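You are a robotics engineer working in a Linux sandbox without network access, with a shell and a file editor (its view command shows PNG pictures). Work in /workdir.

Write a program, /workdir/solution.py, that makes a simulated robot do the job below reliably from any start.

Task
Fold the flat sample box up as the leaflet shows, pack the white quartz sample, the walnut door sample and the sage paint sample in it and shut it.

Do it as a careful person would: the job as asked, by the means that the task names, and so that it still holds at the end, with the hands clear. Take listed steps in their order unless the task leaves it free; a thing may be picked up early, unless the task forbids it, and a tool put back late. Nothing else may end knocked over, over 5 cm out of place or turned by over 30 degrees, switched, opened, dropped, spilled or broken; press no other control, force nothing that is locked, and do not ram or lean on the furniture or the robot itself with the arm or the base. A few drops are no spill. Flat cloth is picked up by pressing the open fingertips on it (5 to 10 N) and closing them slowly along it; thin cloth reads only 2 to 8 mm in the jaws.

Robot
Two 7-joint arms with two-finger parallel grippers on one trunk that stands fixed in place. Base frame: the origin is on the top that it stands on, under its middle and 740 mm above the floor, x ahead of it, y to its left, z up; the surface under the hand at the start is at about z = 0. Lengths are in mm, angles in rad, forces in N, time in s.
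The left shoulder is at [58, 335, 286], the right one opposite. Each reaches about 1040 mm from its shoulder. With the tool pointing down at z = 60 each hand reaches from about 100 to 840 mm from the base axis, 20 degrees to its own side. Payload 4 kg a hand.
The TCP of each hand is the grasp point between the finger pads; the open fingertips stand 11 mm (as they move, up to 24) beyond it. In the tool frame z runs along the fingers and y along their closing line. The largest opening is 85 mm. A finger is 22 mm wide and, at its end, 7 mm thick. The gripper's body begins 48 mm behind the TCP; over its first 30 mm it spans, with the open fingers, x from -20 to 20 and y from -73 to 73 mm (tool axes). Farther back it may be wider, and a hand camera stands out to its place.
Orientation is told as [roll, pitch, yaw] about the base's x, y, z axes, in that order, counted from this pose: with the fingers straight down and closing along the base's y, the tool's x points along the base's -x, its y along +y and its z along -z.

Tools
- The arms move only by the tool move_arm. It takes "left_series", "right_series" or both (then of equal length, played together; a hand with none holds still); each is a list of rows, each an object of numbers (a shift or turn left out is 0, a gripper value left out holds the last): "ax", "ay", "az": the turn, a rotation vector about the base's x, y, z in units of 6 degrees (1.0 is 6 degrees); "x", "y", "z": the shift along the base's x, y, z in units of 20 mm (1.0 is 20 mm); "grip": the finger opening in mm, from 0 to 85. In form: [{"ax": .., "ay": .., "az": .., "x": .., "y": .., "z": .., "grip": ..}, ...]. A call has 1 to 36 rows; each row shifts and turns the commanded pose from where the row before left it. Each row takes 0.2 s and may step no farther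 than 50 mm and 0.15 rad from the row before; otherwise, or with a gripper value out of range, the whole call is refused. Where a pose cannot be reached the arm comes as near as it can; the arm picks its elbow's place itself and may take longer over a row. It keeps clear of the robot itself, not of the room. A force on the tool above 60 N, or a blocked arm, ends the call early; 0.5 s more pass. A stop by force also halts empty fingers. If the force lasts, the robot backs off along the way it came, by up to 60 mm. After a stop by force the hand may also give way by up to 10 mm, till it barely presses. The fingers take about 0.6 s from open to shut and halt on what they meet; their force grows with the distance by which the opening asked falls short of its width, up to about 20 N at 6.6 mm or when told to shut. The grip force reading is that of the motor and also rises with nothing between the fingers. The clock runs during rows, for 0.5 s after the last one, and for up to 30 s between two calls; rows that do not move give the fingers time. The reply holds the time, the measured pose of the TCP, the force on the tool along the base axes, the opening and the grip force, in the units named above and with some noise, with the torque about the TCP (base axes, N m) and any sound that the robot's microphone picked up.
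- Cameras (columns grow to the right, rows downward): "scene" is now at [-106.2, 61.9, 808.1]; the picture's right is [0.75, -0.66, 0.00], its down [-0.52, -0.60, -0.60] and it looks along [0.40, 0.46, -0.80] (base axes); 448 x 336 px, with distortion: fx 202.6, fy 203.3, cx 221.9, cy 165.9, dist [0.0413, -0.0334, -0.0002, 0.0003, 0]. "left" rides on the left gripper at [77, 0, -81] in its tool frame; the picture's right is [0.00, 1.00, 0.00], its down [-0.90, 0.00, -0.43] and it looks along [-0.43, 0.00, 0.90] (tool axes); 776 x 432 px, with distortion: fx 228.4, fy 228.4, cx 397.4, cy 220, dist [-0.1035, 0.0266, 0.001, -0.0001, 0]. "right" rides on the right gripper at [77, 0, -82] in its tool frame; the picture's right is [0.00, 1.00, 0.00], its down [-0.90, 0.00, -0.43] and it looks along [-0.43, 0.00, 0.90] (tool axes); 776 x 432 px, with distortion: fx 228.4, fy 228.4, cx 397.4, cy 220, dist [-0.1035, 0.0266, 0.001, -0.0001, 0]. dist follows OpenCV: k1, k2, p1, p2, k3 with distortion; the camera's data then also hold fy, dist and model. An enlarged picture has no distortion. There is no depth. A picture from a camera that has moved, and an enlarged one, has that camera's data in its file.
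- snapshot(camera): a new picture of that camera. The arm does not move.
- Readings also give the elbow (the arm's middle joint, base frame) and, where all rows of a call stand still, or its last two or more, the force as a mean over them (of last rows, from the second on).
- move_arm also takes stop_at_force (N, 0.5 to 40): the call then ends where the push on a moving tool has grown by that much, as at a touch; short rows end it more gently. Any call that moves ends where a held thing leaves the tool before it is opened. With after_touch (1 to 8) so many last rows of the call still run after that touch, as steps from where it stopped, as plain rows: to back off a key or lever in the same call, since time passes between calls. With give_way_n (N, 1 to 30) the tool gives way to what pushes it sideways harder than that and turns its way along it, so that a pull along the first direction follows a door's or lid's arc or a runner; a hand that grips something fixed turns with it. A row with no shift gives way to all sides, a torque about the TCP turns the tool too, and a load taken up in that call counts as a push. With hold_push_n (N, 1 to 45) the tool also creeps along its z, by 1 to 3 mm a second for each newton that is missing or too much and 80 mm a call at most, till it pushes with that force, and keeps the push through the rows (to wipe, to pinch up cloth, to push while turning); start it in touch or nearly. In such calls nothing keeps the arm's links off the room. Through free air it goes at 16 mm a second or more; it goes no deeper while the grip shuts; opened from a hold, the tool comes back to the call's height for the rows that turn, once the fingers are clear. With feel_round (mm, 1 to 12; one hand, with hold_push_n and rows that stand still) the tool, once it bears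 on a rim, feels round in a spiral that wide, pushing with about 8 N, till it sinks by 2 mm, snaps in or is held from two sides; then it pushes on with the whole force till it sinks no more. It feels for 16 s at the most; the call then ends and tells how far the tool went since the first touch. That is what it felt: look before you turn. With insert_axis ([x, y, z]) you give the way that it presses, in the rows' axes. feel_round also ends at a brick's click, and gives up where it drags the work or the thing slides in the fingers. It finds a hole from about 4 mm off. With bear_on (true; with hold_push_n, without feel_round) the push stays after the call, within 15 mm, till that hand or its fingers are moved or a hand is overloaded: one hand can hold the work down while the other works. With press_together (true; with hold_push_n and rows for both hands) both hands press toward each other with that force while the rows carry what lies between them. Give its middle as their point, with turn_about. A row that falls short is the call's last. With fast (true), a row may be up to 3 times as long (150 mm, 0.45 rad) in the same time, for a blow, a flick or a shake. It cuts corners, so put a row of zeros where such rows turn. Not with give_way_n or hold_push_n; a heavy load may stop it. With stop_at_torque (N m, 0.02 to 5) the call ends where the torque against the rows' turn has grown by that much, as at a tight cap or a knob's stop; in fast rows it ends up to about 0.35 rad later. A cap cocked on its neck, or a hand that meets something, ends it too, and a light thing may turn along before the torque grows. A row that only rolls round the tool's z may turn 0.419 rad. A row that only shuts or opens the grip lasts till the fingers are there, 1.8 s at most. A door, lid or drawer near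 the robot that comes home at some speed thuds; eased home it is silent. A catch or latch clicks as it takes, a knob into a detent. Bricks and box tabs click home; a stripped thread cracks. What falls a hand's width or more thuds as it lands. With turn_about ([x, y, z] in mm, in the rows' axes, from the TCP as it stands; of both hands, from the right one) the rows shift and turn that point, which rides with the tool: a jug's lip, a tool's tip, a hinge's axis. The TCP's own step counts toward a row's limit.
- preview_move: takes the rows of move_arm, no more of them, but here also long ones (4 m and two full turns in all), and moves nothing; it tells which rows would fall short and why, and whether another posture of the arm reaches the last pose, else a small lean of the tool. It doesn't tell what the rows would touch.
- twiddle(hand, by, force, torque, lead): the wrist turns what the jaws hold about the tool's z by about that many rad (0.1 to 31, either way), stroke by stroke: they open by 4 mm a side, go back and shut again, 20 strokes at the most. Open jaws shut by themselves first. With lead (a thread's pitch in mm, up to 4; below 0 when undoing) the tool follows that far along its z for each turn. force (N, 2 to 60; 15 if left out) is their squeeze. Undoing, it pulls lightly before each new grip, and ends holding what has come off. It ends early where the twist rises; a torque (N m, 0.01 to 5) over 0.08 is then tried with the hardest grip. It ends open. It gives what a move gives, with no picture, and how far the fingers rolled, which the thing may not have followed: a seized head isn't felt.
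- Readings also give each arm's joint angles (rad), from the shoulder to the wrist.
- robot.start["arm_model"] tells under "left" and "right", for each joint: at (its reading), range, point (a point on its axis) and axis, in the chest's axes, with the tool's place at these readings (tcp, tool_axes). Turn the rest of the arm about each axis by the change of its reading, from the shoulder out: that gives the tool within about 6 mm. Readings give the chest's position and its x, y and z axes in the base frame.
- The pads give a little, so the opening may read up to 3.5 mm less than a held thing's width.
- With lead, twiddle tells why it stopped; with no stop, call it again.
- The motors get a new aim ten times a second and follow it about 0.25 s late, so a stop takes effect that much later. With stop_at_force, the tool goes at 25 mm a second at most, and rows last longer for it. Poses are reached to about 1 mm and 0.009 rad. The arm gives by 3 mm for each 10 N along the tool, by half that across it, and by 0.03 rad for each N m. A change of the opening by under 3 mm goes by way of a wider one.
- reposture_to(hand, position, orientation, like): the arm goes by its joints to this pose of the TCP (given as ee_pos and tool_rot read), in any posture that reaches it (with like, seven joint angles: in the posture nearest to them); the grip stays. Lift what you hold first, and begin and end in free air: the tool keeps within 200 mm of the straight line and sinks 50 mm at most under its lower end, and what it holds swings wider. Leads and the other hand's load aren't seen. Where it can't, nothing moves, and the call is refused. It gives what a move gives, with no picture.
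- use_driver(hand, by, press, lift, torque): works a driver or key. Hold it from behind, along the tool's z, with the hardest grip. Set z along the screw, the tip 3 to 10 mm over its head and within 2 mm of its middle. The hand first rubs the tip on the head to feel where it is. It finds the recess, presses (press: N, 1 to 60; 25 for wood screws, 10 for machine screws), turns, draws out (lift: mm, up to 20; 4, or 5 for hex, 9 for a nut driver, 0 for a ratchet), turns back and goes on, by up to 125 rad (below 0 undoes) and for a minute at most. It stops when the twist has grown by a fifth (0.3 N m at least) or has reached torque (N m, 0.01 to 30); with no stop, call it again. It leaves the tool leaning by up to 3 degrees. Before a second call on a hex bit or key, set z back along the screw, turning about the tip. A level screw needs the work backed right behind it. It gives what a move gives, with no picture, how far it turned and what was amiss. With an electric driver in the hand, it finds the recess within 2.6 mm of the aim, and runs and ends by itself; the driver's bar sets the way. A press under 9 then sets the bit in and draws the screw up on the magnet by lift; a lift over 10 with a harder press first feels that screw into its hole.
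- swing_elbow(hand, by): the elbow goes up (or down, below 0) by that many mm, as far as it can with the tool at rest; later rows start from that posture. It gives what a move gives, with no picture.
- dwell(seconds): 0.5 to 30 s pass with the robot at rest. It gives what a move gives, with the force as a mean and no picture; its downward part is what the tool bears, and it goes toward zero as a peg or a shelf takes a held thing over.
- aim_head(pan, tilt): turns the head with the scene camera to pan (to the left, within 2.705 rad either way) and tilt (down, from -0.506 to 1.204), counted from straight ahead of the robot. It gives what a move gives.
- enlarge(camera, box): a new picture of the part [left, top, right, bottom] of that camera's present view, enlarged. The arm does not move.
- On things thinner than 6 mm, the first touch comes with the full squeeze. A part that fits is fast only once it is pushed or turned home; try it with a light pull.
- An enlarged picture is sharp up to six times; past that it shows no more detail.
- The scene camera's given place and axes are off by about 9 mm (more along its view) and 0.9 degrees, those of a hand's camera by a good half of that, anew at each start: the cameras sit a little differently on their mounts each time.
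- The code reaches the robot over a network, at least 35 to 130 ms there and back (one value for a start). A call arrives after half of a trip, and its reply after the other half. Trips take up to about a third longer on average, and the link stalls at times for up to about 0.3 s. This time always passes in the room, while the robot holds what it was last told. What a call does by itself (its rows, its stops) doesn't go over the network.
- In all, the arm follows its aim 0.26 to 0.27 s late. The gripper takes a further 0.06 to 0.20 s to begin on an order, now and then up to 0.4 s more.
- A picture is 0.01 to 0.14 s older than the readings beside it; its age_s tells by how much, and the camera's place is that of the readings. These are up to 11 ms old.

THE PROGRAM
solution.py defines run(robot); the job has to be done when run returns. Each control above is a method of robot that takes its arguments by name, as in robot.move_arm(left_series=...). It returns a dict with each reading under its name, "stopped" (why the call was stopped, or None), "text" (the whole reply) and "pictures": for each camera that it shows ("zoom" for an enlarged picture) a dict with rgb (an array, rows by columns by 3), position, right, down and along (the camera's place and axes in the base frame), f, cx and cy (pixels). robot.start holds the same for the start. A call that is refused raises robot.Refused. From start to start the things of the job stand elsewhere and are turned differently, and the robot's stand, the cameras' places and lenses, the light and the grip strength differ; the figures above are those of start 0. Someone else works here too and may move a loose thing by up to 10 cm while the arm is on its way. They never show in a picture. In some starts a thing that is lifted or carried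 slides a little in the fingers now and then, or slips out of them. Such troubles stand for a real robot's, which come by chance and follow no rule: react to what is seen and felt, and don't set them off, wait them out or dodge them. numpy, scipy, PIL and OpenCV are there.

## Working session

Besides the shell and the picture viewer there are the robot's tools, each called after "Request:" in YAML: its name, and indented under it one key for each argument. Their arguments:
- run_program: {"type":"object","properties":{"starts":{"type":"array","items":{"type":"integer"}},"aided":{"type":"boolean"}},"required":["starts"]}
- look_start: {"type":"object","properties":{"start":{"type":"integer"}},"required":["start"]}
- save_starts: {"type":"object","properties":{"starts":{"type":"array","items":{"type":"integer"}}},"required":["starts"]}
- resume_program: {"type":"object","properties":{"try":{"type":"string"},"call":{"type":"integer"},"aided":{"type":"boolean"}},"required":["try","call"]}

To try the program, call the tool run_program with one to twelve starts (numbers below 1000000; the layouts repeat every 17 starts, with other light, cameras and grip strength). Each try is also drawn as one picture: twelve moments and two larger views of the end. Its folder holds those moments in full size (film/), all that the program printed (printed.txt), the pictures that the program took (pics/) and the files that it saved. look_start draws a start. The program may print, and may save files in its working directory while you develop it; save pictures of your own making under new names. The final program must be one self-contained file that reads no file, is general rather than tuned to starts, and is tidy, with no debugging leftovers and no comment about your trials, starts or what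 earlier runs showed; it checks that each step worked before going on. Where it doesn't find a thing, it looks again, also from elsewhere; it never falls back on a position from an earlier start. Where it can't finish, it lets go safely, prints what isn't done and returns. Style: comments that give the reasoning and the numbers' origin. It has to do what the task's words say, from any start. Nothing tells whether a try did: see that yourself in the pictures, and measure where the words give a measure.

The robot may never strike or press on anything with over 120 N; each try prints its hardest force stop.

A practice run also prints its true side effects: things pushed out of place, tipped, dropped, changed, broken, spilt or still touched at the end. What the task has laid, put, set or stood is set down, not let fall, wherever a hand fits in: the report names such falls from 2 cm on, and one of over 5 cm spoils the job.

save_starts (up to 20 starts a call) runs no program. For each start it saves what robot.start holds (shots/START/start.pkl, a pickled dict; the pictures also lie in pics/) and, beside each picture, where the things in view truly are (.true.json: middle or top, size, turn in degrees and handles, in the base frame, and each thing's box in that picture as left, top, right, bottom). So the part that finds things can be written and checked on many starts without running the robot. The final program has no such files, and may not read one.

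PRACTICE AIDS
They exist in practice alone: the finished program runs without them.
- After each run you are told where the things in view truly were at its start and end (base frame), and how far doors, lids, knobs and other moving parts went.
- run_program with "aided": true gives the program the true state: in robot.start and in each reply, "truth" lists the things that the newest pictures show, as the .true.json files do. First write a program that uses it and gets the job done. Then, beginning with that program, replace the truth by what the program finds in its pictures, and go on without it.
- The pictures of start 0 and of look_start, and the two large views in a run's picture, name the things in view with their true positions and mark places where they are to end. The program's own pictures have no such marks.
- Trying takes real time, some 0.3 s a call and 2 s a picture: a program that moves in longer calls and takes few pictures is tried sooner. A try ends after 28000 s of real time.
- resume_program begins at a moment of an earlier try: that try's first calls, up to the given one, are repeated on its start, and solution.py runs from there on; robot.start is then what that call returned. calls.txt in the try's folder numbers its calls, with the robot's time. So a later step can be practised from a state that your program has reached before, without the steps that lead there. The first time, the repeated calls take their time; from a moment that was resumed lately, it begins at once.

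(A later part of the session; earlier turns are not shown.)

```bash
cd /workdir; cat dev/src/40_plan.py
```

```text
# --------------------------------------------------------------------------- planning

SWIVELS = (0.0, -0.45, 0.45)  # elbow places that are tried, in rad from its highest
MARGIN = 8.0  # least room (mm) between the spheres and the furniture
JOINT_MARGIN = 13.0  # least room to a joint's limit along a stroke, as mm at 150 mm from the joint
ARM_GAP = 14.0  # least room between the two arms
HOLD_FORCE = 40.0  # N with which one hand holds the box down, if its arm can bear that
FAIR_SCORE = 30.0  # below this score of a step, the hands lean far or have little room

# The robot's own fixed parts: the arms' columns, the head's foot, its bracket, pole and head.
ROBOT_BODY = Solids([
    solid((60, 330, 145), (0, 0, 145), rounding=52),
    solid((60, -330, 145), (0, 0, 145), rounding=52),
    solid((0, 0, 30), (0, 0, 30), rounding=50),
    solid((-9, 0, 105), (76, 20, 15), rounding=10),
    solid((-79, 0, 452), (0, 0, 357), turn(EY, -13.1), 34),
    solid((-150, 0, 790), (0, 0, 0), rounding=150)])


def on_places(points, places):
    """Points of the box's frame in the room, for any batch of places."""
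    R, t = placed(places)
    return points @ np.swapaxes(R, -1, -2) + t[..., None, :]


class Room:
    """What stands still: the furniture, the robot's body, and the table's free edges."""

    def __init__(self, furniture, edges):
        self.furniture, self.solids = furniture, furniture + ROBOT_BODY
        self.edges = np.array(edges, float)  # each: outward normal (x, y), distance from the origin

    def on_table(self, points):
        return (self.edges[:, 2] - points[..., :2] @ self.edges[:, :2].T).min(-1)

    def cut_off(self, spot, inner):
        """Takes the table to end well short of this spot, as seen from a place on it."""
        edge = self.edges[np.argmax(self.edges[:, :2] @ (spot - inner)[:2])]
        edge[2] = min(edge[2], edge[:2] @ spot[:2] - 80)

    def box_gap(self, points, places):
        """Room between the box and all this. Flat card passes under the robot's feet."""
        high = points[points[:, 2] > 6]
        gap = self.furniture.distance(on_places(points, places)).min(-1)
        return np.minimum(gap, ROBOT_BODY.distance(on_places(high, places)).min(-1, initial=1e3))


def densify(P, R, opening, step, angle=0.13):
    """Cuts a path of poses into steps of at most `step` mm and `angle` rad, without the first."""
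    opening = np.broadcast_to(np.asarray(opening, float), len(P))
    parts = [[], [], []]
    for k in range(1, len(P)):
        swing = rotvec(R[k] @ R[k - 1].T)
        count = int(np.ceil(max(np.linalg.norm(P[k] - P[k - 1]) / step,
                                np.linalg.norm(swing) / angle, 1)))
        t = np.arange(1, count + 1) / count
        parts[0].append(P[k - 1] + t[:, None] * (P[k] - P[k - 1]))
        parts[1].append(Rotation.from_rotvec(t[:, None] * swing).as_matrix() @ R[k - 1])
        parts[2].append(opening[k - 1] + t * (opening[k] - opening[k - 1]))
    return [np.concatenate(part) for part in parts]


class Ways:
    """The ways in which a hand could make one stroke: its key poses, in the frame of the work.

    `make(*choice)` gives the poses and openings for each of `choices`, (cost, choice) pairs.
    Ways in which the hand would meet the table or `beside` are left out at once.
    """

    def __init__(self, make, choices, beside=Solids(), room=3.0):
        choices, self.beside = list(choices), beside
        P, R, opening = (np.array(a, float) for a in zip(*(make(*c) for _, c in choices)))
        balls = hand_spheres(P, R, opening)
        free = np.minimum(beside.distance(balls), balls[..., 2]) - HAND_RADII
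        keep = np.flatnonzero(free[..., FINGER_SPHERES:].min((1, 2)) > room)
        self.P, self.R, self.opening, self.balls = P[keep], R[keep], opening[keep], balls[keep]
        self.tips = self.P + TIP * self.R[..., 2]
        self.cost = np.array([choices[i][0] for i in keep], float)
        self.choices = [choices[i][1] for i in keep]

    def rate(self, arm, place, room, raised, margin):
        """The ways open to an arm, best first: their numbers, swivels, scores and spheres."""
        R, t = placed(place)
        P, rot = self.P @ R.T + t, R @ self.R
        span = np.linalg.norm(P - arm.hand * rot[..., 2] - arm.shoulder, axis=-1)
        index = np.flatnonzero(((span > 243 + margin) & (span < 722 - margin)).all(1))
        balls = self.balls[index] @ R.T + t
        free = (room.distance(balls) - HAND_RADII).min((1, 2), initial=1e3)
        index, balls, free = (a[free > margin] for a in (index, balls, free))
        found = []
        for swivel in SWIVELS:
            wrist, elbow, spare = arm.elbow(P[index], rot[index], swivel)
            links = arm.link_spheres(wrist, elbow)
            clear = np.minimum((room + raised).distance(links), links[..., 2]) - LINK_RADII
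            least = np.minimum(free, np.minimum(clear.min(2), spare).min(1, initial=1e3))
            score = np.minimum(least, 30) - self.cost[index] - 8 * abs(swivel)
            found.append([a[least > margin] for a in (
                index, np.full(len(index), swivel), score, np.concatenate([balls, links], -2))])
        found = [np.concatenate(a) for a in zip(*found)]
        order = np.argsort(-found[2], kind="stable")
        return [a[order] for a in found]

    def path(self, index, place):
        R, t = placed(place)
        return self.P[index] @ R.T + t, R @ self.R[index], self.opening[index]


class Step:
    """One piece of work: what the working hand does, and where the other may hold the box down."""

    def __init__(self, work, hold, stages, footing, shove=None, workers=HANDS):
        self.work, self.hold, self.workers = work, hold, workers
        self.raised = raised_solids(stages[0])  # standing panels, which the arms have to pass
        self.points = np.vstack([box_points(angles, 40.0) for angles in stages])
        self.footing = footing  # points that have to be over the table
        self.shove = shove  # the force (box's frame) that the work puts on the box, if it matters

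    def rate_work(self, arms, worker, place, room, margin):
        return self.work.rate(arms[worker], place, room, self.raised.moved(*placed(place)), margin)

    def spare_hold(self, arm, place, ways, holds):
        """By how much (N) friction outdoes the shove, for these ways and holds.

        The table and the holding fingers each hold 0.4 of the push; less off the shove's line,
        since the box then turns.
        """
        size = np.linalg.norm(self.shove)
        across = np.cross(UP, self.shove / size)
        offset = np.abs(self.work.tips[ways, 1, None] - self.hold.tips[holds, -1]) @ np.abs(across)
        push = np.minimum(arm.bearable(on_places(self.hold.P[holds, -1], place)), HOLD_FORCE)
        return 0.8 * push / (1 + offset / 110) - size

    def pairs(self, arms, place, room, margin=MARGIN, most=10):
        """Who does what and how, best first: (score, worker, way, swivel, hold, swivel)."""
        raised = self.raised.moved(*placed(place))
        found = []
        for worker in self.workers:
            ways, swivels, scores, balls = self.rate_work(arms, worker, place, room, margin)
            if not len(ways):
                continue
            if self.hold is None:
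                found += [(s + 55, worker, w, v, None, None)
                          for w, v, s in zip(ways, swivels, scores)]
                continue
            holds = self.hold.rate(arms[OTHER[worker]], place, room, raised, margin)
            if not len(holds[0]):
                continue
            # A spread of each hand's ways is compared, to keep the table of gaps small.
            mine, theirs = spread(len(ways), most), spread(len(holds[0]), 6 * most)
            swept = balls[mine].reshape(len(mine), -1, 3)
            gaps = gap_between(swept, np.tile(RADII, balls.shape[1]), holds[3][theirs, -1], RADII)
            total = scores[mine, None] + holds[2][theirs] + 0.5 * np.minimum(gaps, 50)
            fits = gaps > ARM_GAP + margin - MARGIN
            if self.shove is not None:
                spare = self.spare_hold(arms[OTHER[worker]], place, ways[mine], holds[0][theirs])
                total, fits = total - 2 * np.clip(10 - spare, 0, None), fits & (spare > 1)
            for i, j in zip(*np.nonzero(fits)):
                found.append((total[i, j], worker, ways[mine[i]], swivels[mine[i]],
                              holds[0][theirs[j]], holds[1][theirs[j]]))
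        return sorted(found, key=lambda pair: -pair[0])

    def score(self, arms, place, room, margin=MARGIN, most=10):
        """How well the step can be done with the box in this place; None if not at all."""
        if (room.box_gap(self.points, place) < margin - 4
                or room.on_table(on_places(self.footing, place)).min() < margin):
            return None
        pairs = self.pairs(arms, place, room.solids, margin, most)
        return pairs[0][0] if pairs else None


def spread(count, most):
    """At most `most` indices below `count`, thickest near the start."""
    if count <= most:
        return np.arange(count)
    t = np.arange(most)
    return t + ((count - most) * (t / (most - 1)) ** 2).astype(int)


def posture_room(arm, q, opening, around, working=False):
    """Least room (mm) of postures to the table, `around`, the joints' ends and the arm itself."""
    balls = arm.spheres(q, opening)
    height = balls[..., 2].copy()
    if working:
        height[..., :len(HAND_RADII)] = 1e3  # the hand's own height is part of the stroke
    free = np.minimum(around.distance(balls), height) - RADII
    hand, upper = balls[..., :len(HAND_RADII) - 2, None, :], balls[..., None, -len(UPPER_ARM):, :]
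    own = np.linalg.norm(hand - upper, axis=-1) - HAND_RADII[:-2, None] - RADII[-len(UPPER_ARM):]
    return np.minimum(np.minimum(free.min(-1), own.min((-1, -2))), arm.joint_room(q))


def arm_solids(arm, q, opening):
    """An arm at rest as an obstacle to the other one."""
    return Solids(solid(c, (0, 0, 0), rounding=r + ARM_GAP - MARGIN)
                  for c, r in zip(arm.spheres(q, opening), RADII))


def joint_line(a, b, step=0.05):
    return np.linspace(a, b, int(np.abs(b - a).max() / step) + 2)


def find_route(arm, start, goal, room_of, rng):
    """Joint waypoints round everything that room_of sees, or None: two trees grown to meet."""
    ends = room_of(np.array([start, goal])) - 1.5

    def free(a, b):
        # Away from its ends a route keeps twice the usual room, since it is driven fast.
        line = joint_line(a, b)
        gone = np.stack([np.abs(line - q).max(1) for q in (start, goal)], 1)
        return (room_of(line) > np.minimum(ends + 40 * gone, 2 * MARGIN).min(1)).all()

    def raised(q, by):
        _, _, P, R = arm.forward(q)
        P = P + np.linspace(0, by, 8)[:, None] * UP
        return arm.follow(q, P, np.broadcast_to(R, (8, 3, 3)))[0][-1]

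    if free(start, goal):
        return [start, goal]
    trees = [[(start, None)], [(goal, None)]]
    for tree in trees:  # straight up is nearly always the way out
        for by in (70, 70, 80, 80):
            higher = raised(tree[-1][0], by)
            if free(tree[-1][0], higher):
                tree.append((higher, len(tree) - 1))

    def branch(tree, i):
        return [] if i is None else branch(tree, tree[i][1]) + [tree[i][0]]

    def meeting():
        for i, j in sorted(itertools.product(*(range(len(t)) for t in trees)), key=sum):
            yield i, j
        for n in range(900):
            side = n % 2
            aim = start + rng.random() * (goal - start) + rng.normal(0, 0.3 + n / 600, 7)
            near = int(np.argmin([np.abs(q - aim).max() for q, _ in trees[side]]))
            base = trees[side][near][0]
            new = base + (aim - base) * min(1, 0.5 / np.abs(aim - base).max())
            if free(base, new):
                trees[side].append((new, near))
                other = int(np.argmin([np.abs(q - new).max() for q, _ in trees[1 - side]]))
                yield (other, len(trees[1]) - 1) if side else (len(trees[0]) - 1, other)

    for i, j in meeting():
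        if free(trees[0][i][0], trees[1][j][0]):
            route = branch(trees[0], i) + branch(trees[1], j)[::-1]
            short = [0]
            while short[-1] < len(route) - 1:
                short.append(next(k for k in range(len(route) - 1, short[-1], -1)
                                  if k == short[-1] + 1 or free(route[short[-1]], route[k])))
            return [route[k] for k in short]
    return None


def cheapest_ways(tolls, cell, starts):
    """Costs of the ways from some cells of a grid to all, and each cell's forerunner on them.

    A mm of way costs the toll of its cell, whose sizes are `cell`. A third axis goes round.
    """
    number, ends, costs = np.arange(tolls.size).reshape(tolls.shape), [], []
    for move in itertools.product((-1, 0, 1), repeat=tolls.ndim):
        if move > (0,) * tolls.ndim:
            pairs = np.array([n[1:-1, 1:-1].ravel() for n in (number, np.roll(number, move, range(tolls.ndim)))])
            cost = np.linalg.norm(np.multiply(move, cell)) * tolls.ravel()[pairs].mean(0)
            ends.append(pairs[:, np.isfinite(cost)])
            costs.append(cost[np.isfinite(cost)])
    graph = sparse.csr_matrix((np.concatenate(costs), np.hstack(ends)), shape=(tolls.size,) * 2)
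    return csgraph.dijkstra(graph, False, starts, True)


def way_to(cell, before):
    cells = [cell]
    while before[cells[0]] >= 0:
        cells.insert(0, before[cells[0]])
    return cells


class Lanes:
    """The ways on which a hanging hand can take a sample low over the table, round what is tall."""

    CELL = 25.0
    SPOTS = np.stack([*np.mgrid[-40:41, -40:41] * CELL, np.zeros((81, 81))], -1).reshape(-1, 3)

    def __init__(self, room, tall, arm, start):
        # About the radii of the sample, the gripper and the wrist, at their heights.
        spare = [tall.distance(self.SPOTS + z * UP) - radius for z, radius in ((40, 45), (130, 65), (300, 50))]
        span = np.linalg.norm((self.SPOTS - arm.shoulder)[:, :2], axis=1)
        spare = np.min([*spare, room.on_table(self.SPOTS) - 10, span - 240, 740 - span], 0)
        self.tolls = (1 + np.clip(3 - spare / 20, 0, None) ** 3).reshape(81, 81)
        self.start = start[:2]
        self.costs, self.before = self.ways_from(start)

    def ways_from(self, spot):
        nearest = np.linalg.norm(self.SPOTS[:, :2] - spot[:2], axis=1).argmin()
        return cheapest_ways(self.tolls, [self.CELL] * 2, nearest)

    def lines_to(self, goal):
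        """Smooth lines to a spot: the cheapest, and then two that keep away from the earlier ones."""
        costs, before = self.ways_from(goal)
        costs = costs + self.costs
        for _ in range(3):
            via = costs.argmin()
            line = self.SPOTS[way_to(via, self.before) + way_to(via, before)[-2::-1], :2]
            costs[spatial.cKDTree(line).query(self.SPOTS[:, :2])[0] < 70] = np.inf
            yield np.vstack([self.start, ndimage.gaussian_filter1d(line, 1.5, 0, mode="nearest")[1:-1], goal[:2]])


class Slides:
    """All the places to which the box can be slid from where it lies, and the easiest ways."""

    CELL, TURN = 20.0, 7.5
    ARM = 3.5  # mm of travel that count as much as a degree of turn
    FLOOR = np.array([(x, y, 0) for x in (-60, 60) for y in (-60, 60)], float)

    def __init__(self, room, arms, angles, place, samples):
        self.room, self.arms, self.samples = room, arms, samples
        self.points = box_points(angles, 36.0)
        self.grips = np.array([crease(wall)[0] for wall in standing_walls(angles)]).reshape(-1, 3)
        count = self.count = np.array([61, 61, round(360 / self.TURN)])
        origin = (30, 30, 0)
        cells = np.stack(np.indices(count), -1) - origin
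        self.places = (place + cells * [self.CELL, self.CELL, self.TURN]).reshape(-1, 3)
        self.start = np.ravel_multi_index(origin, count)
        middles = self.places * [1, 1, 0]
        maybe = np.flatnonzero((room.on_table(middles) > 60)
                               & (room.furniture.distance(middles) > FLOOR_Y))
        self.gaps, self.tolls = np.full(len(self.places), -99.0), np.ones(len(self.places))
        for part in np.array_split(maybe, len(maybe) // 4000 + 1):
            self.gaps[part] = self.gap(self.places[part])
            self.tolls[part] = self.toll(self.places[part], self.gaps[part])
        least = min(4.0, self.gaps[self.start] - 1.5)  # it may begin nearly touching something
        self.costs, self.before = cheapest_ways(np.where(self.gaps > least, self.tolls, np.inf).reshape(count),
                                                [self.CELL, self.CELL, self.TURN * self.ARM], self.start)

    def toll(self, places, gaps):
        """The cost of a mm of way: more where room is scarce, where a sample lies, and where no
        hand could stand upright over a wall to hold it."""
        grips = on_places(self.grips, places)
        clear = np.min([self.room.solids.distance(grips + z * UP) - 55 for z in (130, 300)], 0)
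        spans = np.array([np.linalg.norm((grips - arm.shoulder)[..., :2], axis=-1)
                          for arm in self.arms.values()])
        ease = np.minimum(np.minimum(spans - 260, 690 - spans).max(0), clear).max(-1, initial=-200)
        met = self.samples.distance(on_places(self.points * [1, 1, 0], places)).min(-1) < 22
        return (1 + np.clip(30 - gaps, 0, None) ** 2 / 60 + 40 * (gaps < 4) + 1.5 * met
                + np.clip(-ease / 15, 0, None) ** 2)

    def gap(self, places):
        footing = self.room.on_table(on_places(self.FLOOR, places)).min(-1)
        return np.minimum(self.room.box_gap(self.points, places), footing)

    def line(self, a, b):
        size = np.linalg.norm((b - a) * [1, 1, self.ARM])
        return np.linspace(a, b, int(size / 15) + 2)

    def path(self, index):
        """The way to a place, straightened where that costs no more, and finely cut."""
        def no_worse(i, j):
            line = self.line(places[i], places[j])
            gaps = self.gap(line)
            return (gaps.min() > min(self.gaps[cells[i:j + 1]].min() - 2, 22)
                    and self.toll(line, gaps).mean() < self.tolls[cells[i:j + 1]].mean() * 1.2 + 0.5)

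        cells = way_to(index, self.before)
        places = self.places[cells]
        places[:, 2] = np.degrees(np.unwrap(np.radians(places[:, 2])))
        path, i = [places[:1]], 0
        while i < len(cells) - 1:
            j = next(j for j in range(len(cells) - 1, i, -1) if j == i + 1 or no_worse(i, j))
            path.append(self.line(places[i], places[j])[1:])
            i = j
        return np.vstack(path)

    def best_for(self, steps, shunned, rng):
        """Places that suit the first step and as many after it as can be, the best ones first.

        Places are drawn by lot until some dozens suit; from the best of these it climbs on.
        """
        worth = {}

        def rate(index):
            if index not in worth:
                place, scores = self.places[index], []
                for step in steps if allowed[index] else ():
                    score = step.score(self.arms, place, self.room, 2 * MARGIN, 6)
                    if score is None or scores and score < FAIR_SCORE:
                        break
                    scores.append(score)
                worth[index] = (7 * len(scores) + min(scores) + np.mean(scores) / 2
                                - self.costs[index] / 60 if scores else -np.inf)
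            return worth[index]

        def near(place):
            apart = np.abs(self.places - place)
            return (apart[:, :2].max(1) < 50) & (np.abs(wrap(apart[:, 2])) < 20)

        allowed = np.isfinite(self.costs) & (self.gaps > 14)
        for place in shunned:
            allowed &= ~near(place)
        lots = np.flatnonzero(allowed)
        lots = lots[np.argsort(rng.random(len(lots)) * (self.costs[lots] + 600))]
        suited = list(itertools.islice((i for i in lots[:3000] if rate(i) > -np.inf), 70))
        steps_round = np.vstack([np.eye(3, dtype=int), -np.eye(3, dtype=int)])
        for best in sorted(suited, key=rate)[-3:]:
            for stride in (2, 2, 2, 1, 1):
                cells = np.unravel_index(best, self.count) + stride * steps_round
                best = max([best, *np.ravel_multi_index(cells.T, self.count, ("clip", "clip", "wrap"))],
                           key=rate)
        for index in sorted(worth, key=rate, reverse=True):
            if allowed[index] and rate(index) > -np.inf:
                allowed &= ~near(self.places[index])
                yield index
```

```bash
cd /workdir; cat dev/src/65_crew.py
```

```text
# --------------------------------------------------------------------------- the two hands at work

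OVER_LEAFLET = 330.0  # a TCP this high clears the leaflet, whose top is at 265 mm


class Crew:
    """Brings the hands to their places at the box, and the box and the samples to theirs."""

    def __init__(self, robot):
        self.hands = Hands(robot)
        self.arms = self.hands.arms
        self.seen = Eyes(self.hands)
        self.rng = np.random.default_rng(0)
        self.holder = None  # the hand that holds the box
        self.carrier = None  # the hand that holds a sample
        self.missing = set()  # samples that are not where they were last seen
        self.sought = set()  # those that have been looked for during the present step

    # ---- getting into place

    def box_solids(self):
        return raised_solids(self.seen.angles).moved(*placed(self.seen.place))

    def obstacles(self, but=None):
        return self.seen.room.solids + self.seen.sample_solids(but)

    def around(self, hand):
        """Everything that this arm has to pass, the other arm too."""
        other = OTHER[hand]
        return (self.obstacles() + self.box_solids()
                + arm_solids(self.arms[other], self.hands.joints(other), self.hands.grip[other]))

    def in_room(self, poses):
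        """Poses of the box's frame in the robot's."""
        turned, shift = placed(self.seen.place)
        return poses[0] @ turned.T + shift, turned @ poses[1], poses[2]

    def posture_for(self, hand, poses, swivel, around):
        """A posture from which the arm, left to itself, goes through the poses; and its spheres."""
        arm = self.arms[hand]
        starts = arm.postures(poses[0][0], poses[1][0], swivel)
        P, R, opening = densify(*poses, 20.0, 0.1)
        paths, kept = arm.follow(starts, P, R)
        room = posture_room(arm, paths, opening, around, working=True).min(1)
        spare = np.minimum(arm.joint_room(paths).min(1), arm.joint_room(starts))
        good = np.flatnonzero(kept.all(1) & (room > MARGIN / 2) & (spare > JOINT_MARGIN))
        if not len(good):
            return None
        best = min(good, key=lambda i: np.abs(starts[i] - self.hands.joints(hand)).max())
        return starts[best], arm.spheres(paths[best], opening)

    def let_go(self):
        """Takes the holding hand off the box."""
        if self.holder:
            hand, self.holder = self.holder, None
            self.hands.aim[hand] = self.hands.pose(hand)
            # The arm's sideways strain is taken off first, or it would drag the box along.
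            at = self.hands.aim[hand][0] + self.hands.give(hand) @ (self.hands.force(hand) * [1, 1, 0]) * [1, 1, 0]
            self.hands.must_move(hand, at + np.outer([6, 55], UP))
            self.note("let go", hand)
            self.hands.must_move(hand, at + HOVER * UP)

    def rest_postures(self, hand):
        """Postures with the elbow high and the hand hanging, turned to all sides."""
        signs, roll = self.arms[hand].signs, self.hands.joints(hand)[6]
        return np.array([np.r_[np.array([a, lift, 0, bend, 0, wrist]) * signs[:6], np.clip(roll, -2.6, 2.6)]
                         for a in np.radians(range(-165, 166, 15))
                         for lift, bend, wrist in ((0, 1.5, 1.4), (-0.35, 1.75, 1.5), (-0.2, 1.0, 1.85))])

    def make_way(self, hand, swept):
        """Moves an idle arm out of the spheres that the other one is going to sweep."""
        arm, now = self.arms[hand], self.hands.joints(hand)
        rests = np.vstack([now, self.rest_postures(hand)])
        swept = swept.reshape(1, -1, 3)
        gaps = gap_between(arm.spheres(rests, self.hands.grip[hand]), RADII, swept,
                           np.tile(RADII, swept.shape[1] // len(RADII)))[:, 0]
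        if gaps[0] > 2 * ARM_GAP:
            return
        room = posture_room(arm, rests, self.hands.grip[hand], self.around(hand))
        cost = np.abs(rests - now).max(1) - np.minimum(gaps, 200) / 200 - np.minimum(room, 60) / 60
        for i in np.argsort(cost):
            if i and gaps[i] > 3 * ARM_GAP and room[i] > 2 * MARGIN:
                if self.hands.travel(hand, rests[i], self.around(hand), self.rng):
                    return
        raise NoRoute(f"the {hand} arm finds no place to wait in")

    def keep_off(self, hand, points):
        """Moves an idle arm away if the box is going to pass through these points near it."""
        balls = self.arms[hand].spheres(self.hands.joints(hand), self.hands.grip[hand])
        points = points.reshape(1, -1, 3)
        if gap_between(balls[None], RADII, points, np.zeros(points.shape[1]))[0, 0] < 2 * MARGIN:
            self.make_way(hand, np.concatenate([balls[None]] * 2))

    def go_to(self, hand, posture, opening, load=0.0):
        """Travels there; if the other arm is idle and bars the way, it steps aside first."""
        other, arm = OTHER[hand], self.arms[hand]
        for way in (posture, joint_line(self.hands.joints(hand), posture)):
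            if self.holder != other:
                self.make_way(other, arm.spheres(way, opening or self.hands.grip[hand]))
            if self.hands.travel(hand, posture, self.around(hand), self.rng, opening, load):
                return
        raise NoRoute(f"the {hand} arm finds no route")

    def view_from_elsewhere(self, hand, points, earlier, distances=(300, 370, 440)):
        """Takes a hand to where its camera sees most of these points, and from another side than
        the earlier views did; gives its picture, or None."""
        lens, around = self.seen.lens(hand), self.around(hand)
        ways = sight_ways(lens, points.mean(0), distances)
        still = self.obstacles() + self.box_solids()
        numbers, swivels, scores, _ = ways.rate(self.arms[hand], np.zeros(3),
                                                around if self.holder else still, Solids(), 2.5 * MARGIN)
        R = ways.R[numbers, 0]
        lenses = ways.P[numbers, 0] + R @ lens
        rays = points - lenses[:, None]
        x, y, z = np.moveaxis(rays @ R, -1, 0)
        passed = lenses[:, None, None] + rays[:, :, None] * np.linspace(0.2, 0.85, 12)[:, None]
        shown = ((np.abs(y) < 1.2 * z) & (x < 0.25 * z) & (x > -0.85 * z)
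                 & (around.distance(passed).min(-1) > 0))
        worth = scores + 60 * shown.mean(1) - np.linalg.norm(lenses - self.hands.pose(hand)[0], axis=1) / 40
        for view in earlier:
            turned = 1 - R[:, :, 1] @ view.axes[:, 0]
            worth -= 25 * np.exp(-turned) + 25 * np.exp(-np.linalg.norm(lenses - view.origin, axis=1) / 120)
        for i in np.argsort(-worth)[:8]:
            found = self.posture_for(hand, ways.path(numbers[i], np.zeros(3)), swivels[i], still)
            if found:
                try:
                    self.go_to(hand, found[0], 85.0)
                    return self.seen.view(hand)
                except NoRoute:
                    continue
        return None

    def survey(self):
        """Finds the leaflet, the table, the blank and the samples, and the cameras' mounts.

        The head's pictures show things to some 20 mm, which is enough to move the hands about.
        """
        seen = self.seen
        far = [seen.view(camera, self.hands.robot.start) for camera in CAMERAS]
        far += seen.head_views((-0.9, 0.9, 0.0))
        seen.find_leaflet(far)
        seen.find_room(far, 20.0)
        seen.find_blank(far)
        seen.find_room(far, 20.0)
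        self.trace("first", seen.leaflet.place, seen.place, seen.room.edges[:, 2])
        for hand in HANDS:
            self.hands.shift(hand, max(OVER_LEAFLET - self.hands.pose(hand)[0][2], 0) * UP, step=25.0)
        taken, close = [], []
        for hand in HANDS * 8:
            view = self.view_from_elsewhere(hand, on_places(box_points({}, 120.0), seen.place),
                                            [v for v in taken if v.camera == hand])
            if view is None:
                continue
            taken.append(view)
            before = seen.place.copy()
            if not seen.seek_box([view]):
                self.trace("lost")
                seen.find_blank([view, *seen.head_views((-0.9, 0.9, 0.0))])
                continue
            self.trace("close", seen.place)
            close = (close if misplacement(seen.place, before) < 28 else []) + [view]
            if all(sum(v.camera == h for v in close) >= 3 for h in HANDS):
                if seen.calibrate(close, [v for v in far if v.camera == "scene"]):
                    break
                self.trace("disagree", [seen.box.borne_out([view]) for view in close])
                close = close[2:]
        else:
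            raise Trouble("the flat box is not to be found")
        self.trace("leaflet", seen.follow_leaflet(far + taken), seen.leaflet.place)
        seen.find_room(far + taken, 0.0)
        for name in BERTHS:
            if not self.find_sample(name, taken, far[-3:]):
                raise Trouble(f"the {name} is not to be found")
            self.trace(name, seen.samples[name], len(taken))

    def view_of(self, points, earlier, distances=(300, 370, 440)):
        """A new picture of these points, by whichever free hand can get one; or None."""
        for hand in sorted(HANDS, key=lambda h: np.linalg.norm(self.hands.pose(h)[0] - points.mean(0))):
            view = hand != self.holder and self.view_from_elsewhere(hand, points, earlier, distances)
            if view:
                return view
        return None

    def find_sample(self, name, near, far):
        """Looks for a sample, from ever new places, till a near picture shows it; False if none
        does. The pictures that it takes are added to `near`."""
        seen, tried = self.seen, []
        last = [seen.loose[name]] if name in seen.loose else []
        for _ in range(10):
            if near and seen.follow_sample(name, near):
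                return True
            seen.prepare(near + far, name)
            for spot in [*last, *seen.likely_spots(name, near + far), *seen.least_seen(near + far)]:
                target = spot * [1, 1, 0] + 20 * UP
                if all(np.linalg.norm(target - other) > 90 for other in tried):
                    tried.append(target)
                    view = self.view_of(target + rectangle(50, 50), near[-1:], (260, 330, 400))
                    if view:
                        near.append(view)
                        break
        return False

    def find_missing(self):
        """Finds the samples that have gone from their places. One that is not seen anywhere else
        may only have been hidden, and is looked for again when a hand gets to its place."""
        while self.missing:
            self.let_go()
            name = self.missing.pop()
            self.sought.add(name)
            self.trace("missing", name, self.find_sample(name, [], list(self.seen.head_views((-0.9, 0.9, 0.0)))))

    def find_box(self):
        """Looks for the box from above, and measures all its folds anew."""
        seen, views = self.seen, []
        self.let_go()
        for hand in HANDS:
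            self.hands.shift(hand, max(OVER_LEAFLET - self.hands.pose(hand)[0][2], 0) * UP, step=25.0)
        for _ in range(6):
            view = self.view_of(on_places(box_points(seen.angles, 120.0), seen.place), views)
            views = views[-1:] + [view] * bool(view)
            if view and seen.seek_box(views):
                try:
                    if seen.follow_box(views, all_outcomes(seen.angles)) or len(views) > 1:
                        return
                except Moved:
                    continue
        raise Trouble("the box is not to be found")

    def look(self, hand, worked=()):
        """Follows the box in the hands' pictures, this hand's first. Hinges that a stroke has
        turned are looked at from elsewhere too, till there is no doubt about them."""
        seen, views = self.seen, []
        moving = [name for options in worked for name in options[0]]
        for camera in (hand, OTHER[hand]) + (None, None) * bool(worked):
            view = seen.view(camera) if camera else self.view_of(
                on_places(box_points(seen.angles, 40.0, moving), seen.place), views, (240, 300, 370))
            if view is None:
                break
            views.append(view)
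            try:
                sure = seen.follow_box(views, worked)
            except Moved:
                self.trace("contradicted", seen.debug[2])
                self.find_box()
                break
            if sure:
                break
        self.missing.update(name for name in set(seen.loose) - self.sought if seen.is_gone(name, views[0]))
        self.trace("look", len(views))

    def look_at_box(self, hand):
        """The last look before a hand goes down to the box."""
        before, pose = self.seen.place.copy(), self.hands.pose(hand)[0]
        self.look(hand)
        if misplacement(self.seen.place, before) > 20 or np.linalg.norm(self.hands.pose(hand)[0] - pose) > 5:
            raise Moved("the box has been moved")
        if self.missing:
            raise Moved("a sample has been moved")

    def join(self, ways, rated, least=-np.inf):
        """Brings the free hand to the start of one of its rated ways, while the holding hand
        stays where it is; tells which way, or None."""
        hand, place = OTHER[self.holder], self.seen.place
        holding = self.arms[self.holder].spheres(self.hands.joints(self.holder),
                                                 self.hands.grip[self.holder])[None]
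        numbers, swivels, scores, balls = rated
        if not len(numbers):
            return None
        gaps = gap_between(balls.reshape(len(balls), -1, 3), np.tile(RADII, balls.shape[1]),
                           holding, RADII)[:, 0]
        order = np.argsort(-scores - np.minimum(gaps, 40) / 2)
        for i in order[((gaps > ARM_GAP / 2) & (scores > least))[order]][:10]:
            found = self.posture_for(hand, ways.path(numbers[i], place), swivels[i], self.obstacles())
            if (found and gap_between(found[1], RADII, holding, RADII).min() > ARM_GAP / 2
                    and self.hands.travel(hand, found[0], self.around(hand), self.rng,
                                          ways.opening[numbers[i], 0])):
                return numbers[i]
        return None

    def hold_suits(self, step):
        """Whether the holding hand can stay where it is for this step."""
        if (not self.holder or step.hold is None or self.hands.force(self.holder)[2] < 18
                or step.shove is not None and np.linalg.norm(step.shove) > 10):
            return False
        R, t = placed(self.seen.place)
        P, rot = self.hands.pose(self.holder)
        spots = step.hold.tips[:, -1]
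        balls = (self.arms[self.holder].spheres(self.hands.joints(self.holder), 0) - t) @ R
        return (np.linalg.norm(spots - R.T @ (P + TIP * rot[:, 2] - t), axis=1).min() < 20
                and (step.hold.beside.distance(balls) - RADII)[FINGER_SPHERES:].min() > 6)
< truncated lines 293-402 >
...hand)).max())
                found.append((worth, hand, ways, numbers[i], starts[i], q[i, :passed[i] + 4]))
        return max(found, key=lambda grip: grip[0])[1:] if found else None

    def slide(self, path, points):
        """Takes the box along as much of the path as one grip allows; tells how many places."""
        grip = self.plan_grip(path)
        if not grip:
            raise Trouble("no hand can take the box by a wall")
        hand, ways, way, posture, q = grip
        path = path[:len(q) - 3]
        self.make_way(OTHER[hand], self.arms[hand].spheres(q[::2], 48.0))
        self.keep_off(OTHER[hand], on_places(points, path[::3]))
        self.go_to(hand, posture, ways.opening[way, 0])
        self.look_at_box(hand)
        P, R, opening = ways.path(way, self.seen.place)
        self.hands.must_move(hand, P[0], R[0], opening[0], step=20.0)
        self.come_down(hand, P[1])
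        self.hands.must_move(hand, P[2], R[2], 0)
        self.hands.wait(hand, 3)
        self.note("gripped", hand)
        if self.hands.width(hand) < 0.8:
            raise Trouble("the jaws missed the wall")
        turned, shift = placed(path)
        P, R = turned @ ways.P[way, -1] + shift, turned @ ways.R[way, -1]
        self.hands.must_move(hand, P, R, 0)
        self.note("slid", hand)
        self.seen.box.place = path[-1]
        self.hands.set_grip(hand, 40)
        self.hands.must_move(hand, P[-1] + (HOVER - 20) * UP, step=25.0)
        self.look(hand, [options for side in SIDES if self.seen.angles.get(side + " side", 0) > 102
                         for options in outcomes("crease", side + " side", self.seen.angles)])
        if misplacement(self.seen.place, path[-1]) > 20:
            raise Moved("the box has slipped in the jaws")
        return len(path) - 1

    # ---- carrying samples

    def clear(self, points, place):
        """Carries aside the samples that lie near these points, which the box is going to pass:
        if there is room for that, well away from its coming place."""
        points = points.reshape(-1, 3)

        def liking(spots):
            return (np.minimum(spatial.cKDTree(points[:, :2]).query(spots[:, :2])[0], 160)
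                    + np.minimum(np.linalg.norm(spots[:, :2] - place[:2], axis=1), 520) / 2)

        for name, spot in list(self.seen.loose.items()):
            if Solids([sample_solid(spot)]).distance(points * [1, 1, 0]).min() < 22:
                self.relocate(name, liking, points)

    def bring_near(self, name, hand):
        """Puts a sample where this hand takes it with ease: at half an arm's length, in the open."""
        def liking(spots):
            span = np.linalg.norm((spots - self.arms[hand].shoulder)[:, :2], axis=1)
            room = self.seen.room.solids.distance(spots + 150 * UP)
            moved = np.linalg.norm((spots - self.seen.loose[name])[:, :2], axis=1)
            return np.minimum(room, 150) - np.clip(np.abs(span - 450) - 60, 0, None) * 2 + np.minimum(moved, 60)

        self.relocate(name, liking)

    def relocate(self, name, liking, points=np.zeros((0, 3))):
        """Carries a sample to a well-liked free spot of the table, off the box and these points."""
        room, here, spots = self.seen.room, self.seen.loose[name], Lanes.SPOTS
        points = np.vstack([points, on_places(box_points(self.seen.angles), self.seen.place)])
        apart = spatial.cKDTree(points[:, :2]).query(spots[:, :2])[0]
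        # A sample reaches 55 mm from its middle, and the open jaws do about as far.
        spare = np.min([room.on_table(spots) - 45, room.solids.distance(spots + 10 * UP) - 70,
                        self.seen.sample_solids(name).distance(spots) - 60, apart - 62], 0)
        spare[spatial.Delaunay(points[:, :2]).find_simplex(spots[:, :2]) >= 0] = -1
        goals = []
        for hand in self.takers(name):
            worth = liking(spots) - self.lanes(name, hand).costs / 8 + 6 * np.minimum(spare, 22)
            span = np.linalg.norm((spots - self.arms[hand].shoulder)[:, :2], axis=1)
            left = np.flatnonzero((spare > 0) & (span > 280) & (span < 690))
            while len(left):
                best = left[np.argmax(worth[left])]
                goals.append((worth[best], hand, spots[best, :2]))
                left = left[np.linalg.norm(spots[left] - spots[best], axis=1) > 70]
        goals = sorted(goals, key=lambda goal: -goal[0])[:16]
        for low, (_, hand, spot), turned in itertools.product((True, False), goals, (0, 90)):
            if self.carry(name, hand, np.array([*spot, here[2] + turned]), 0.0, low):
                return
        raise OutOfReach(f"there is no other place for the {name}")

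    def lanes(self, name, hand):
        seen = self.seen
        lid = raised_solids(seen.angles, without=set(PANELS) - {"lid", *LID_FLAPS})
        tall = seen.room.solids + (lid.moved(*placed(seen.place)) if lid_slope(seen.angles) > 5 else Solids())
        return Lanes(seen.room, tall, self.arms[hand], seen.loose[name])

    def in_box(self, spot):
        return np.abs(inside(self.seen.place, spot)[:2]).max() < FLOOR_Y

    def opening_for(self, name, spot):
        """The jaws pass a sample by 12 mm a side, or by 4.5 mm where room is scarce."""
        flanks = on_places(rectangle(TIP_HALF[0], SAMPLE_HALF[1]) + SAMPLE_HALF[2] * UP, spot)
        room = (self.seen.sample_solids(name) + self.box_solids()).distance(flanks).min()
        return 57.0 if room < 26 or self.in_box(spot) else 72.0

    def grasps(self, name, hand, spot, floor):
        """The ways for a hand to hold a sample on this spot: {(lean, flip): (score, swivel)}."""
        box = self.box_solids()
        ways = grasp_ways(spot, floor, self.opening_for(name, spot), self.seen.sample_solids(name) + box)
        numbers, swivels, scores, _ = ways.rate(self.arms[hand], np.zeros(3), self.seen.room.solids,
                                                box, MARGIN)
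        return {ways.choices[n]: (score, swivel)
                for n, swivel, score in reversed(list(zip(numbers, swivels, scores)))}

    def takers(self, name):
        """The hands that can take a sample up, the better one first."""
        found = {hand: self.grasps(name, hand, self.seen.loose[name], self.seen.heights[name]) for hand in HANDS}
        return sorted((hand for hand in HANDS if found[hand]),
                      key=lambda hand: max(found[hand].values()), reverse=True)

    def carry_line(self, name, goal, floor, corners):
        """Places and heights of a sample on its way: low, but over whatever lies between."""
        start = self.seen.samples[name]
        gone = np.r_[0, np.cumsum(np.linalg.norm(np.diff(corners, axis=0), axis=1) + 0.1)]
        t = np.linspace(0, 1, int(np.hypot(gone[-1], 2 * (goal - start)[2]) / 15) + 3)
        line = np.column_stack([*(np.interp(t, gone / gone[-1], c) for c in corners.T),
                                start[2] + t * (goal - start)[2]])
        body = on_places(np.array(list(itertools.product((-52, -26, 0, 26, 52), (-36, 0, 36), [0]))), line)
        around = self.obstacles(name) + self.box_solids()
        levels = np.array([16.0, 34.0, OVER_WALLS])
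        free = np.array([np.minimum(around.distance(body + z * UP),
                                    around.distance(body + (z + 25) * UP)).min(1) > 11 for z in levels])
        if not free[-1].all() or self.seen.room.on_table(line).min() < 30:
            return None
        heights = ndimage.maximum_filter1d(levels[free.argmax(0)], 5, mode="nearest")
        return np.vstack([line[0], line, line[-1]]), np.r_[self.seen.heights[name], heights, floor]

    def plan_carry(self, name, hand, goal, floor, low):
        """A grasp that suits both ends, the goal's turn for it, the postures and the way between.

        A low way, from which a sample that slips does not fall far, follows a lane. Else the arm
        travels as it does empty.
        """
        arm, room, box = self.arms[hand], self.seen.room.solids, self.box_solids()
        start, lying_on = self.seen.loose[name], self.seen.heights[name]
        least = start[2] + wrap(goal[2] - start[2], 180)
        takes, options = self.grasps(name, hand, start, lying_on), []
        yaws = least, least - 180 * np.sign(least - start[2] + 1e-6)
        for yaw in yaws:
            end = np.array([*goal[:2], yaw])
            puts = self.grasps(name, hand, end, floor)
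            options += [(takes[grasp][0] + puts[grasp][0] - abs(yaw - start[2]) / 20, grasp, end,
                         takes[grasp][1], puts[grasp][1]) for grasp in takes if grasp in puts]
        options = sorted(options, key=lambda option: -option[0])[:8]
        if not low:
            for _, grasp, end, *swivels in options:
                found = [self.posture_for(hand, (*grasp_poses([spot] * 2, [HIGH, z], *grasp), [56.0] * 2),
                                          swivel, room)
                         for spot, z, swivel in zip((start, end), (lying_on, floor), swivels)]
                if all(found):
                    return grasp, end, found[0][0], np.vstack([f[1] for f in found]), found[1][0]
            return None
        for lane in self.lanes(name, hand).lines_to(goal) if options else ():
            routes = {yaw: self.carry_line(name, np.array([*goal[:2], yaw]), floor, lane) for yaw in yaws}
            for _, grasp, end, swivel, _ in (option for option in options if routes[option[2][2]]):
                line, heights = routes[end[2]]
                P, R = grasp_poses([start, *line, end], [HOVER, *heights, HOVER], *grasp)
                balls = hand_spheres(P, R, 56.0)
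                if (arm.elbow(P, R, swivel)[2].min() > MARGIN
                        and (box.distance(balls) - HAND_RADII)[:, FINGER_SPHERES:].min() > -5
                        and (room.distance(balls) - HAND_RADII).min() > MARGIN):
                    found = self.posture_for(hand, (P, R, 56.0), swivel, room)
                    if found:
                        return grasp, end, *found, (line[1:-1], heights[1:-1])
        return None

    def carry(self, name, hand, goal, floor, low):
        """Takes a sample to `goal` on a floor of that height; False if this hand cannot."""
        plan = self.plan_carry(name, hand, goal, floor, low)
        if not plan:
            return False
        grasp, end, posture, swept, between = plan
        hands, seen = self.hands, self.seen
        self.let_go()
        self.make_way(OTHER[hand], swept[::2])
        self.go_to(hand, posture, self.opening_for(name, seen.loose[name]))
        spot = self.take_up(name, hand, grasp)
        try:
            if low:
                line, heights = between
                hands.must_move(hand, *grasp_poses([spot, *line[1:]], heights, *grasp), step=18.0)
            else:
                hands.must_move(hand, *grasp_poses([spot], [HIGH], *grasp), step=25.0)
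                seen.loose[name] = end
                try:
                    self.go_to(hand, between, None, load=60.0)
                except NoRoute:
                    self.set_down(name, hand, grasp, spot, seen.heights[name])
                    return False
            self.set_down(name, hand, grasp, end, floor)
        except Trouble:
            seen.loose[name] = np.r_[hands.pose(hand)[0][:2], end[2]]
            seen.heights[name] = CARD * self.in_box(seen.loose[name])
            raise
        return True

    def take_up(self, name, hand, grasp):
        """Shuts the jaws on a sample, and tells where it lay. As it may be moved at the last
        moment, the hand looks at it once more from just above its top."""
        hands, seen = self.hands, self.seen
        for first in (True, False):
            before = seen.loose[name]
            if not seen.follow_sample(name, [seen.view(hand)]) and first:
                self.missing.add(name)
                raise Moved(f"the {name} is not where it was")
            spot = seen.loose[name]
            self.trace("sample", first, spot - before)
            if misplacement(spot, before) > 12:
                raise Moved(f"the {name} has been moved")
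            (P,), (R,) = grasp_poses([spot], [seen.heights[name] + 26], *grasp)
            hands.must_move(hand, P, R, step=18.0)
        self.missing.add(name)  # till it is set down
        self.come_down(hand, P - 26 * UP)
        hands.set_grip(hand, 0)
        self.note("grasped", hand)
        if not self.holds_sample(hand):
            raise Moved(f"the jaws did not shut on the {name}")
        self.carrier = hand
        return spot

    def holds_sample(self, hand):
        return abs(self.hands.width(hand) - (2 * SAMPLE_HALF[1] - 1)) < 4

    def set_down(self, name, hand, grasp, spot, floor):
        """Lowers a sample till it stands on the floor, lets go, and looks where it lies.

        Room is scarce in the box. So the hand first looks at the box and at the sample, which may
        have slid in the jaws; and if it then comes down on an edge, it tries a little farther on.
        """
        hands, seen = self.hands, self.seen
        held, berth = spot, inside(seen.place, spot)
        for nudge in (0, 3, 6) if floor else (0,):
            if floor:
                hands.must_move(hand, *grasp_poses([held], [OVER_WALLS], *grasp), step=18.0)
                seen.loose[name], seen.heights[name] = held, OVER_WALLS
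                view = seen.view(hand)
                seen.follow_box([view])
                seen.follow_sample(name, [view])
                slid = inside(held, seen.loose[name]) * EX
                self.trace("in hand", inside(held, seen.loose[name]))
                spot = outside(seen.place, berth + nudge * np.array([1, np.sign(round(berth[1] / 20)), 0]))
                held = outside(spot, -slid)
                hands.must_move(hand, *grasp_poses([held], [OVER_WALLS], *grasp), step=18.0)
            (P,), (R,) = grasp_poses([held], [floor], *grasp)
            why = hands.move(hand, P - 10 * UP, R, step=5.0, stop_at_force=4.0)
            self.note("down", hand)
            if not self.holds_sample(hand) or why and "left the tool" in why:
                raise Moved(f"the {name} has slipped out of the jaws")
            if not why:
                seen.room.cut_off(spot, seen.place)
                raise Trouble(f"there is nothing under the {name}")
            if hands.pose(hand)[0][2] < P[2] + 13:
                break
        else:
            raise Trouble(f"the {name} does not get down to its place")
        seen.loose[name], seen.heights[name] = spot, floor
        hands.set_grip(hand, self.opening_for(name, spot))
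        self.carrier = None
        hands.must_move(hand, P + HOVER * UP, step=25.0)
        view = seen.view(hand)
        if seen.follow_sample(name, [view]) or not seen.is_gone(name, view):
            self.missing.discard(name)
        self.trace("laid", inside(spot, seen.loose[name]), name in self.missing)
```

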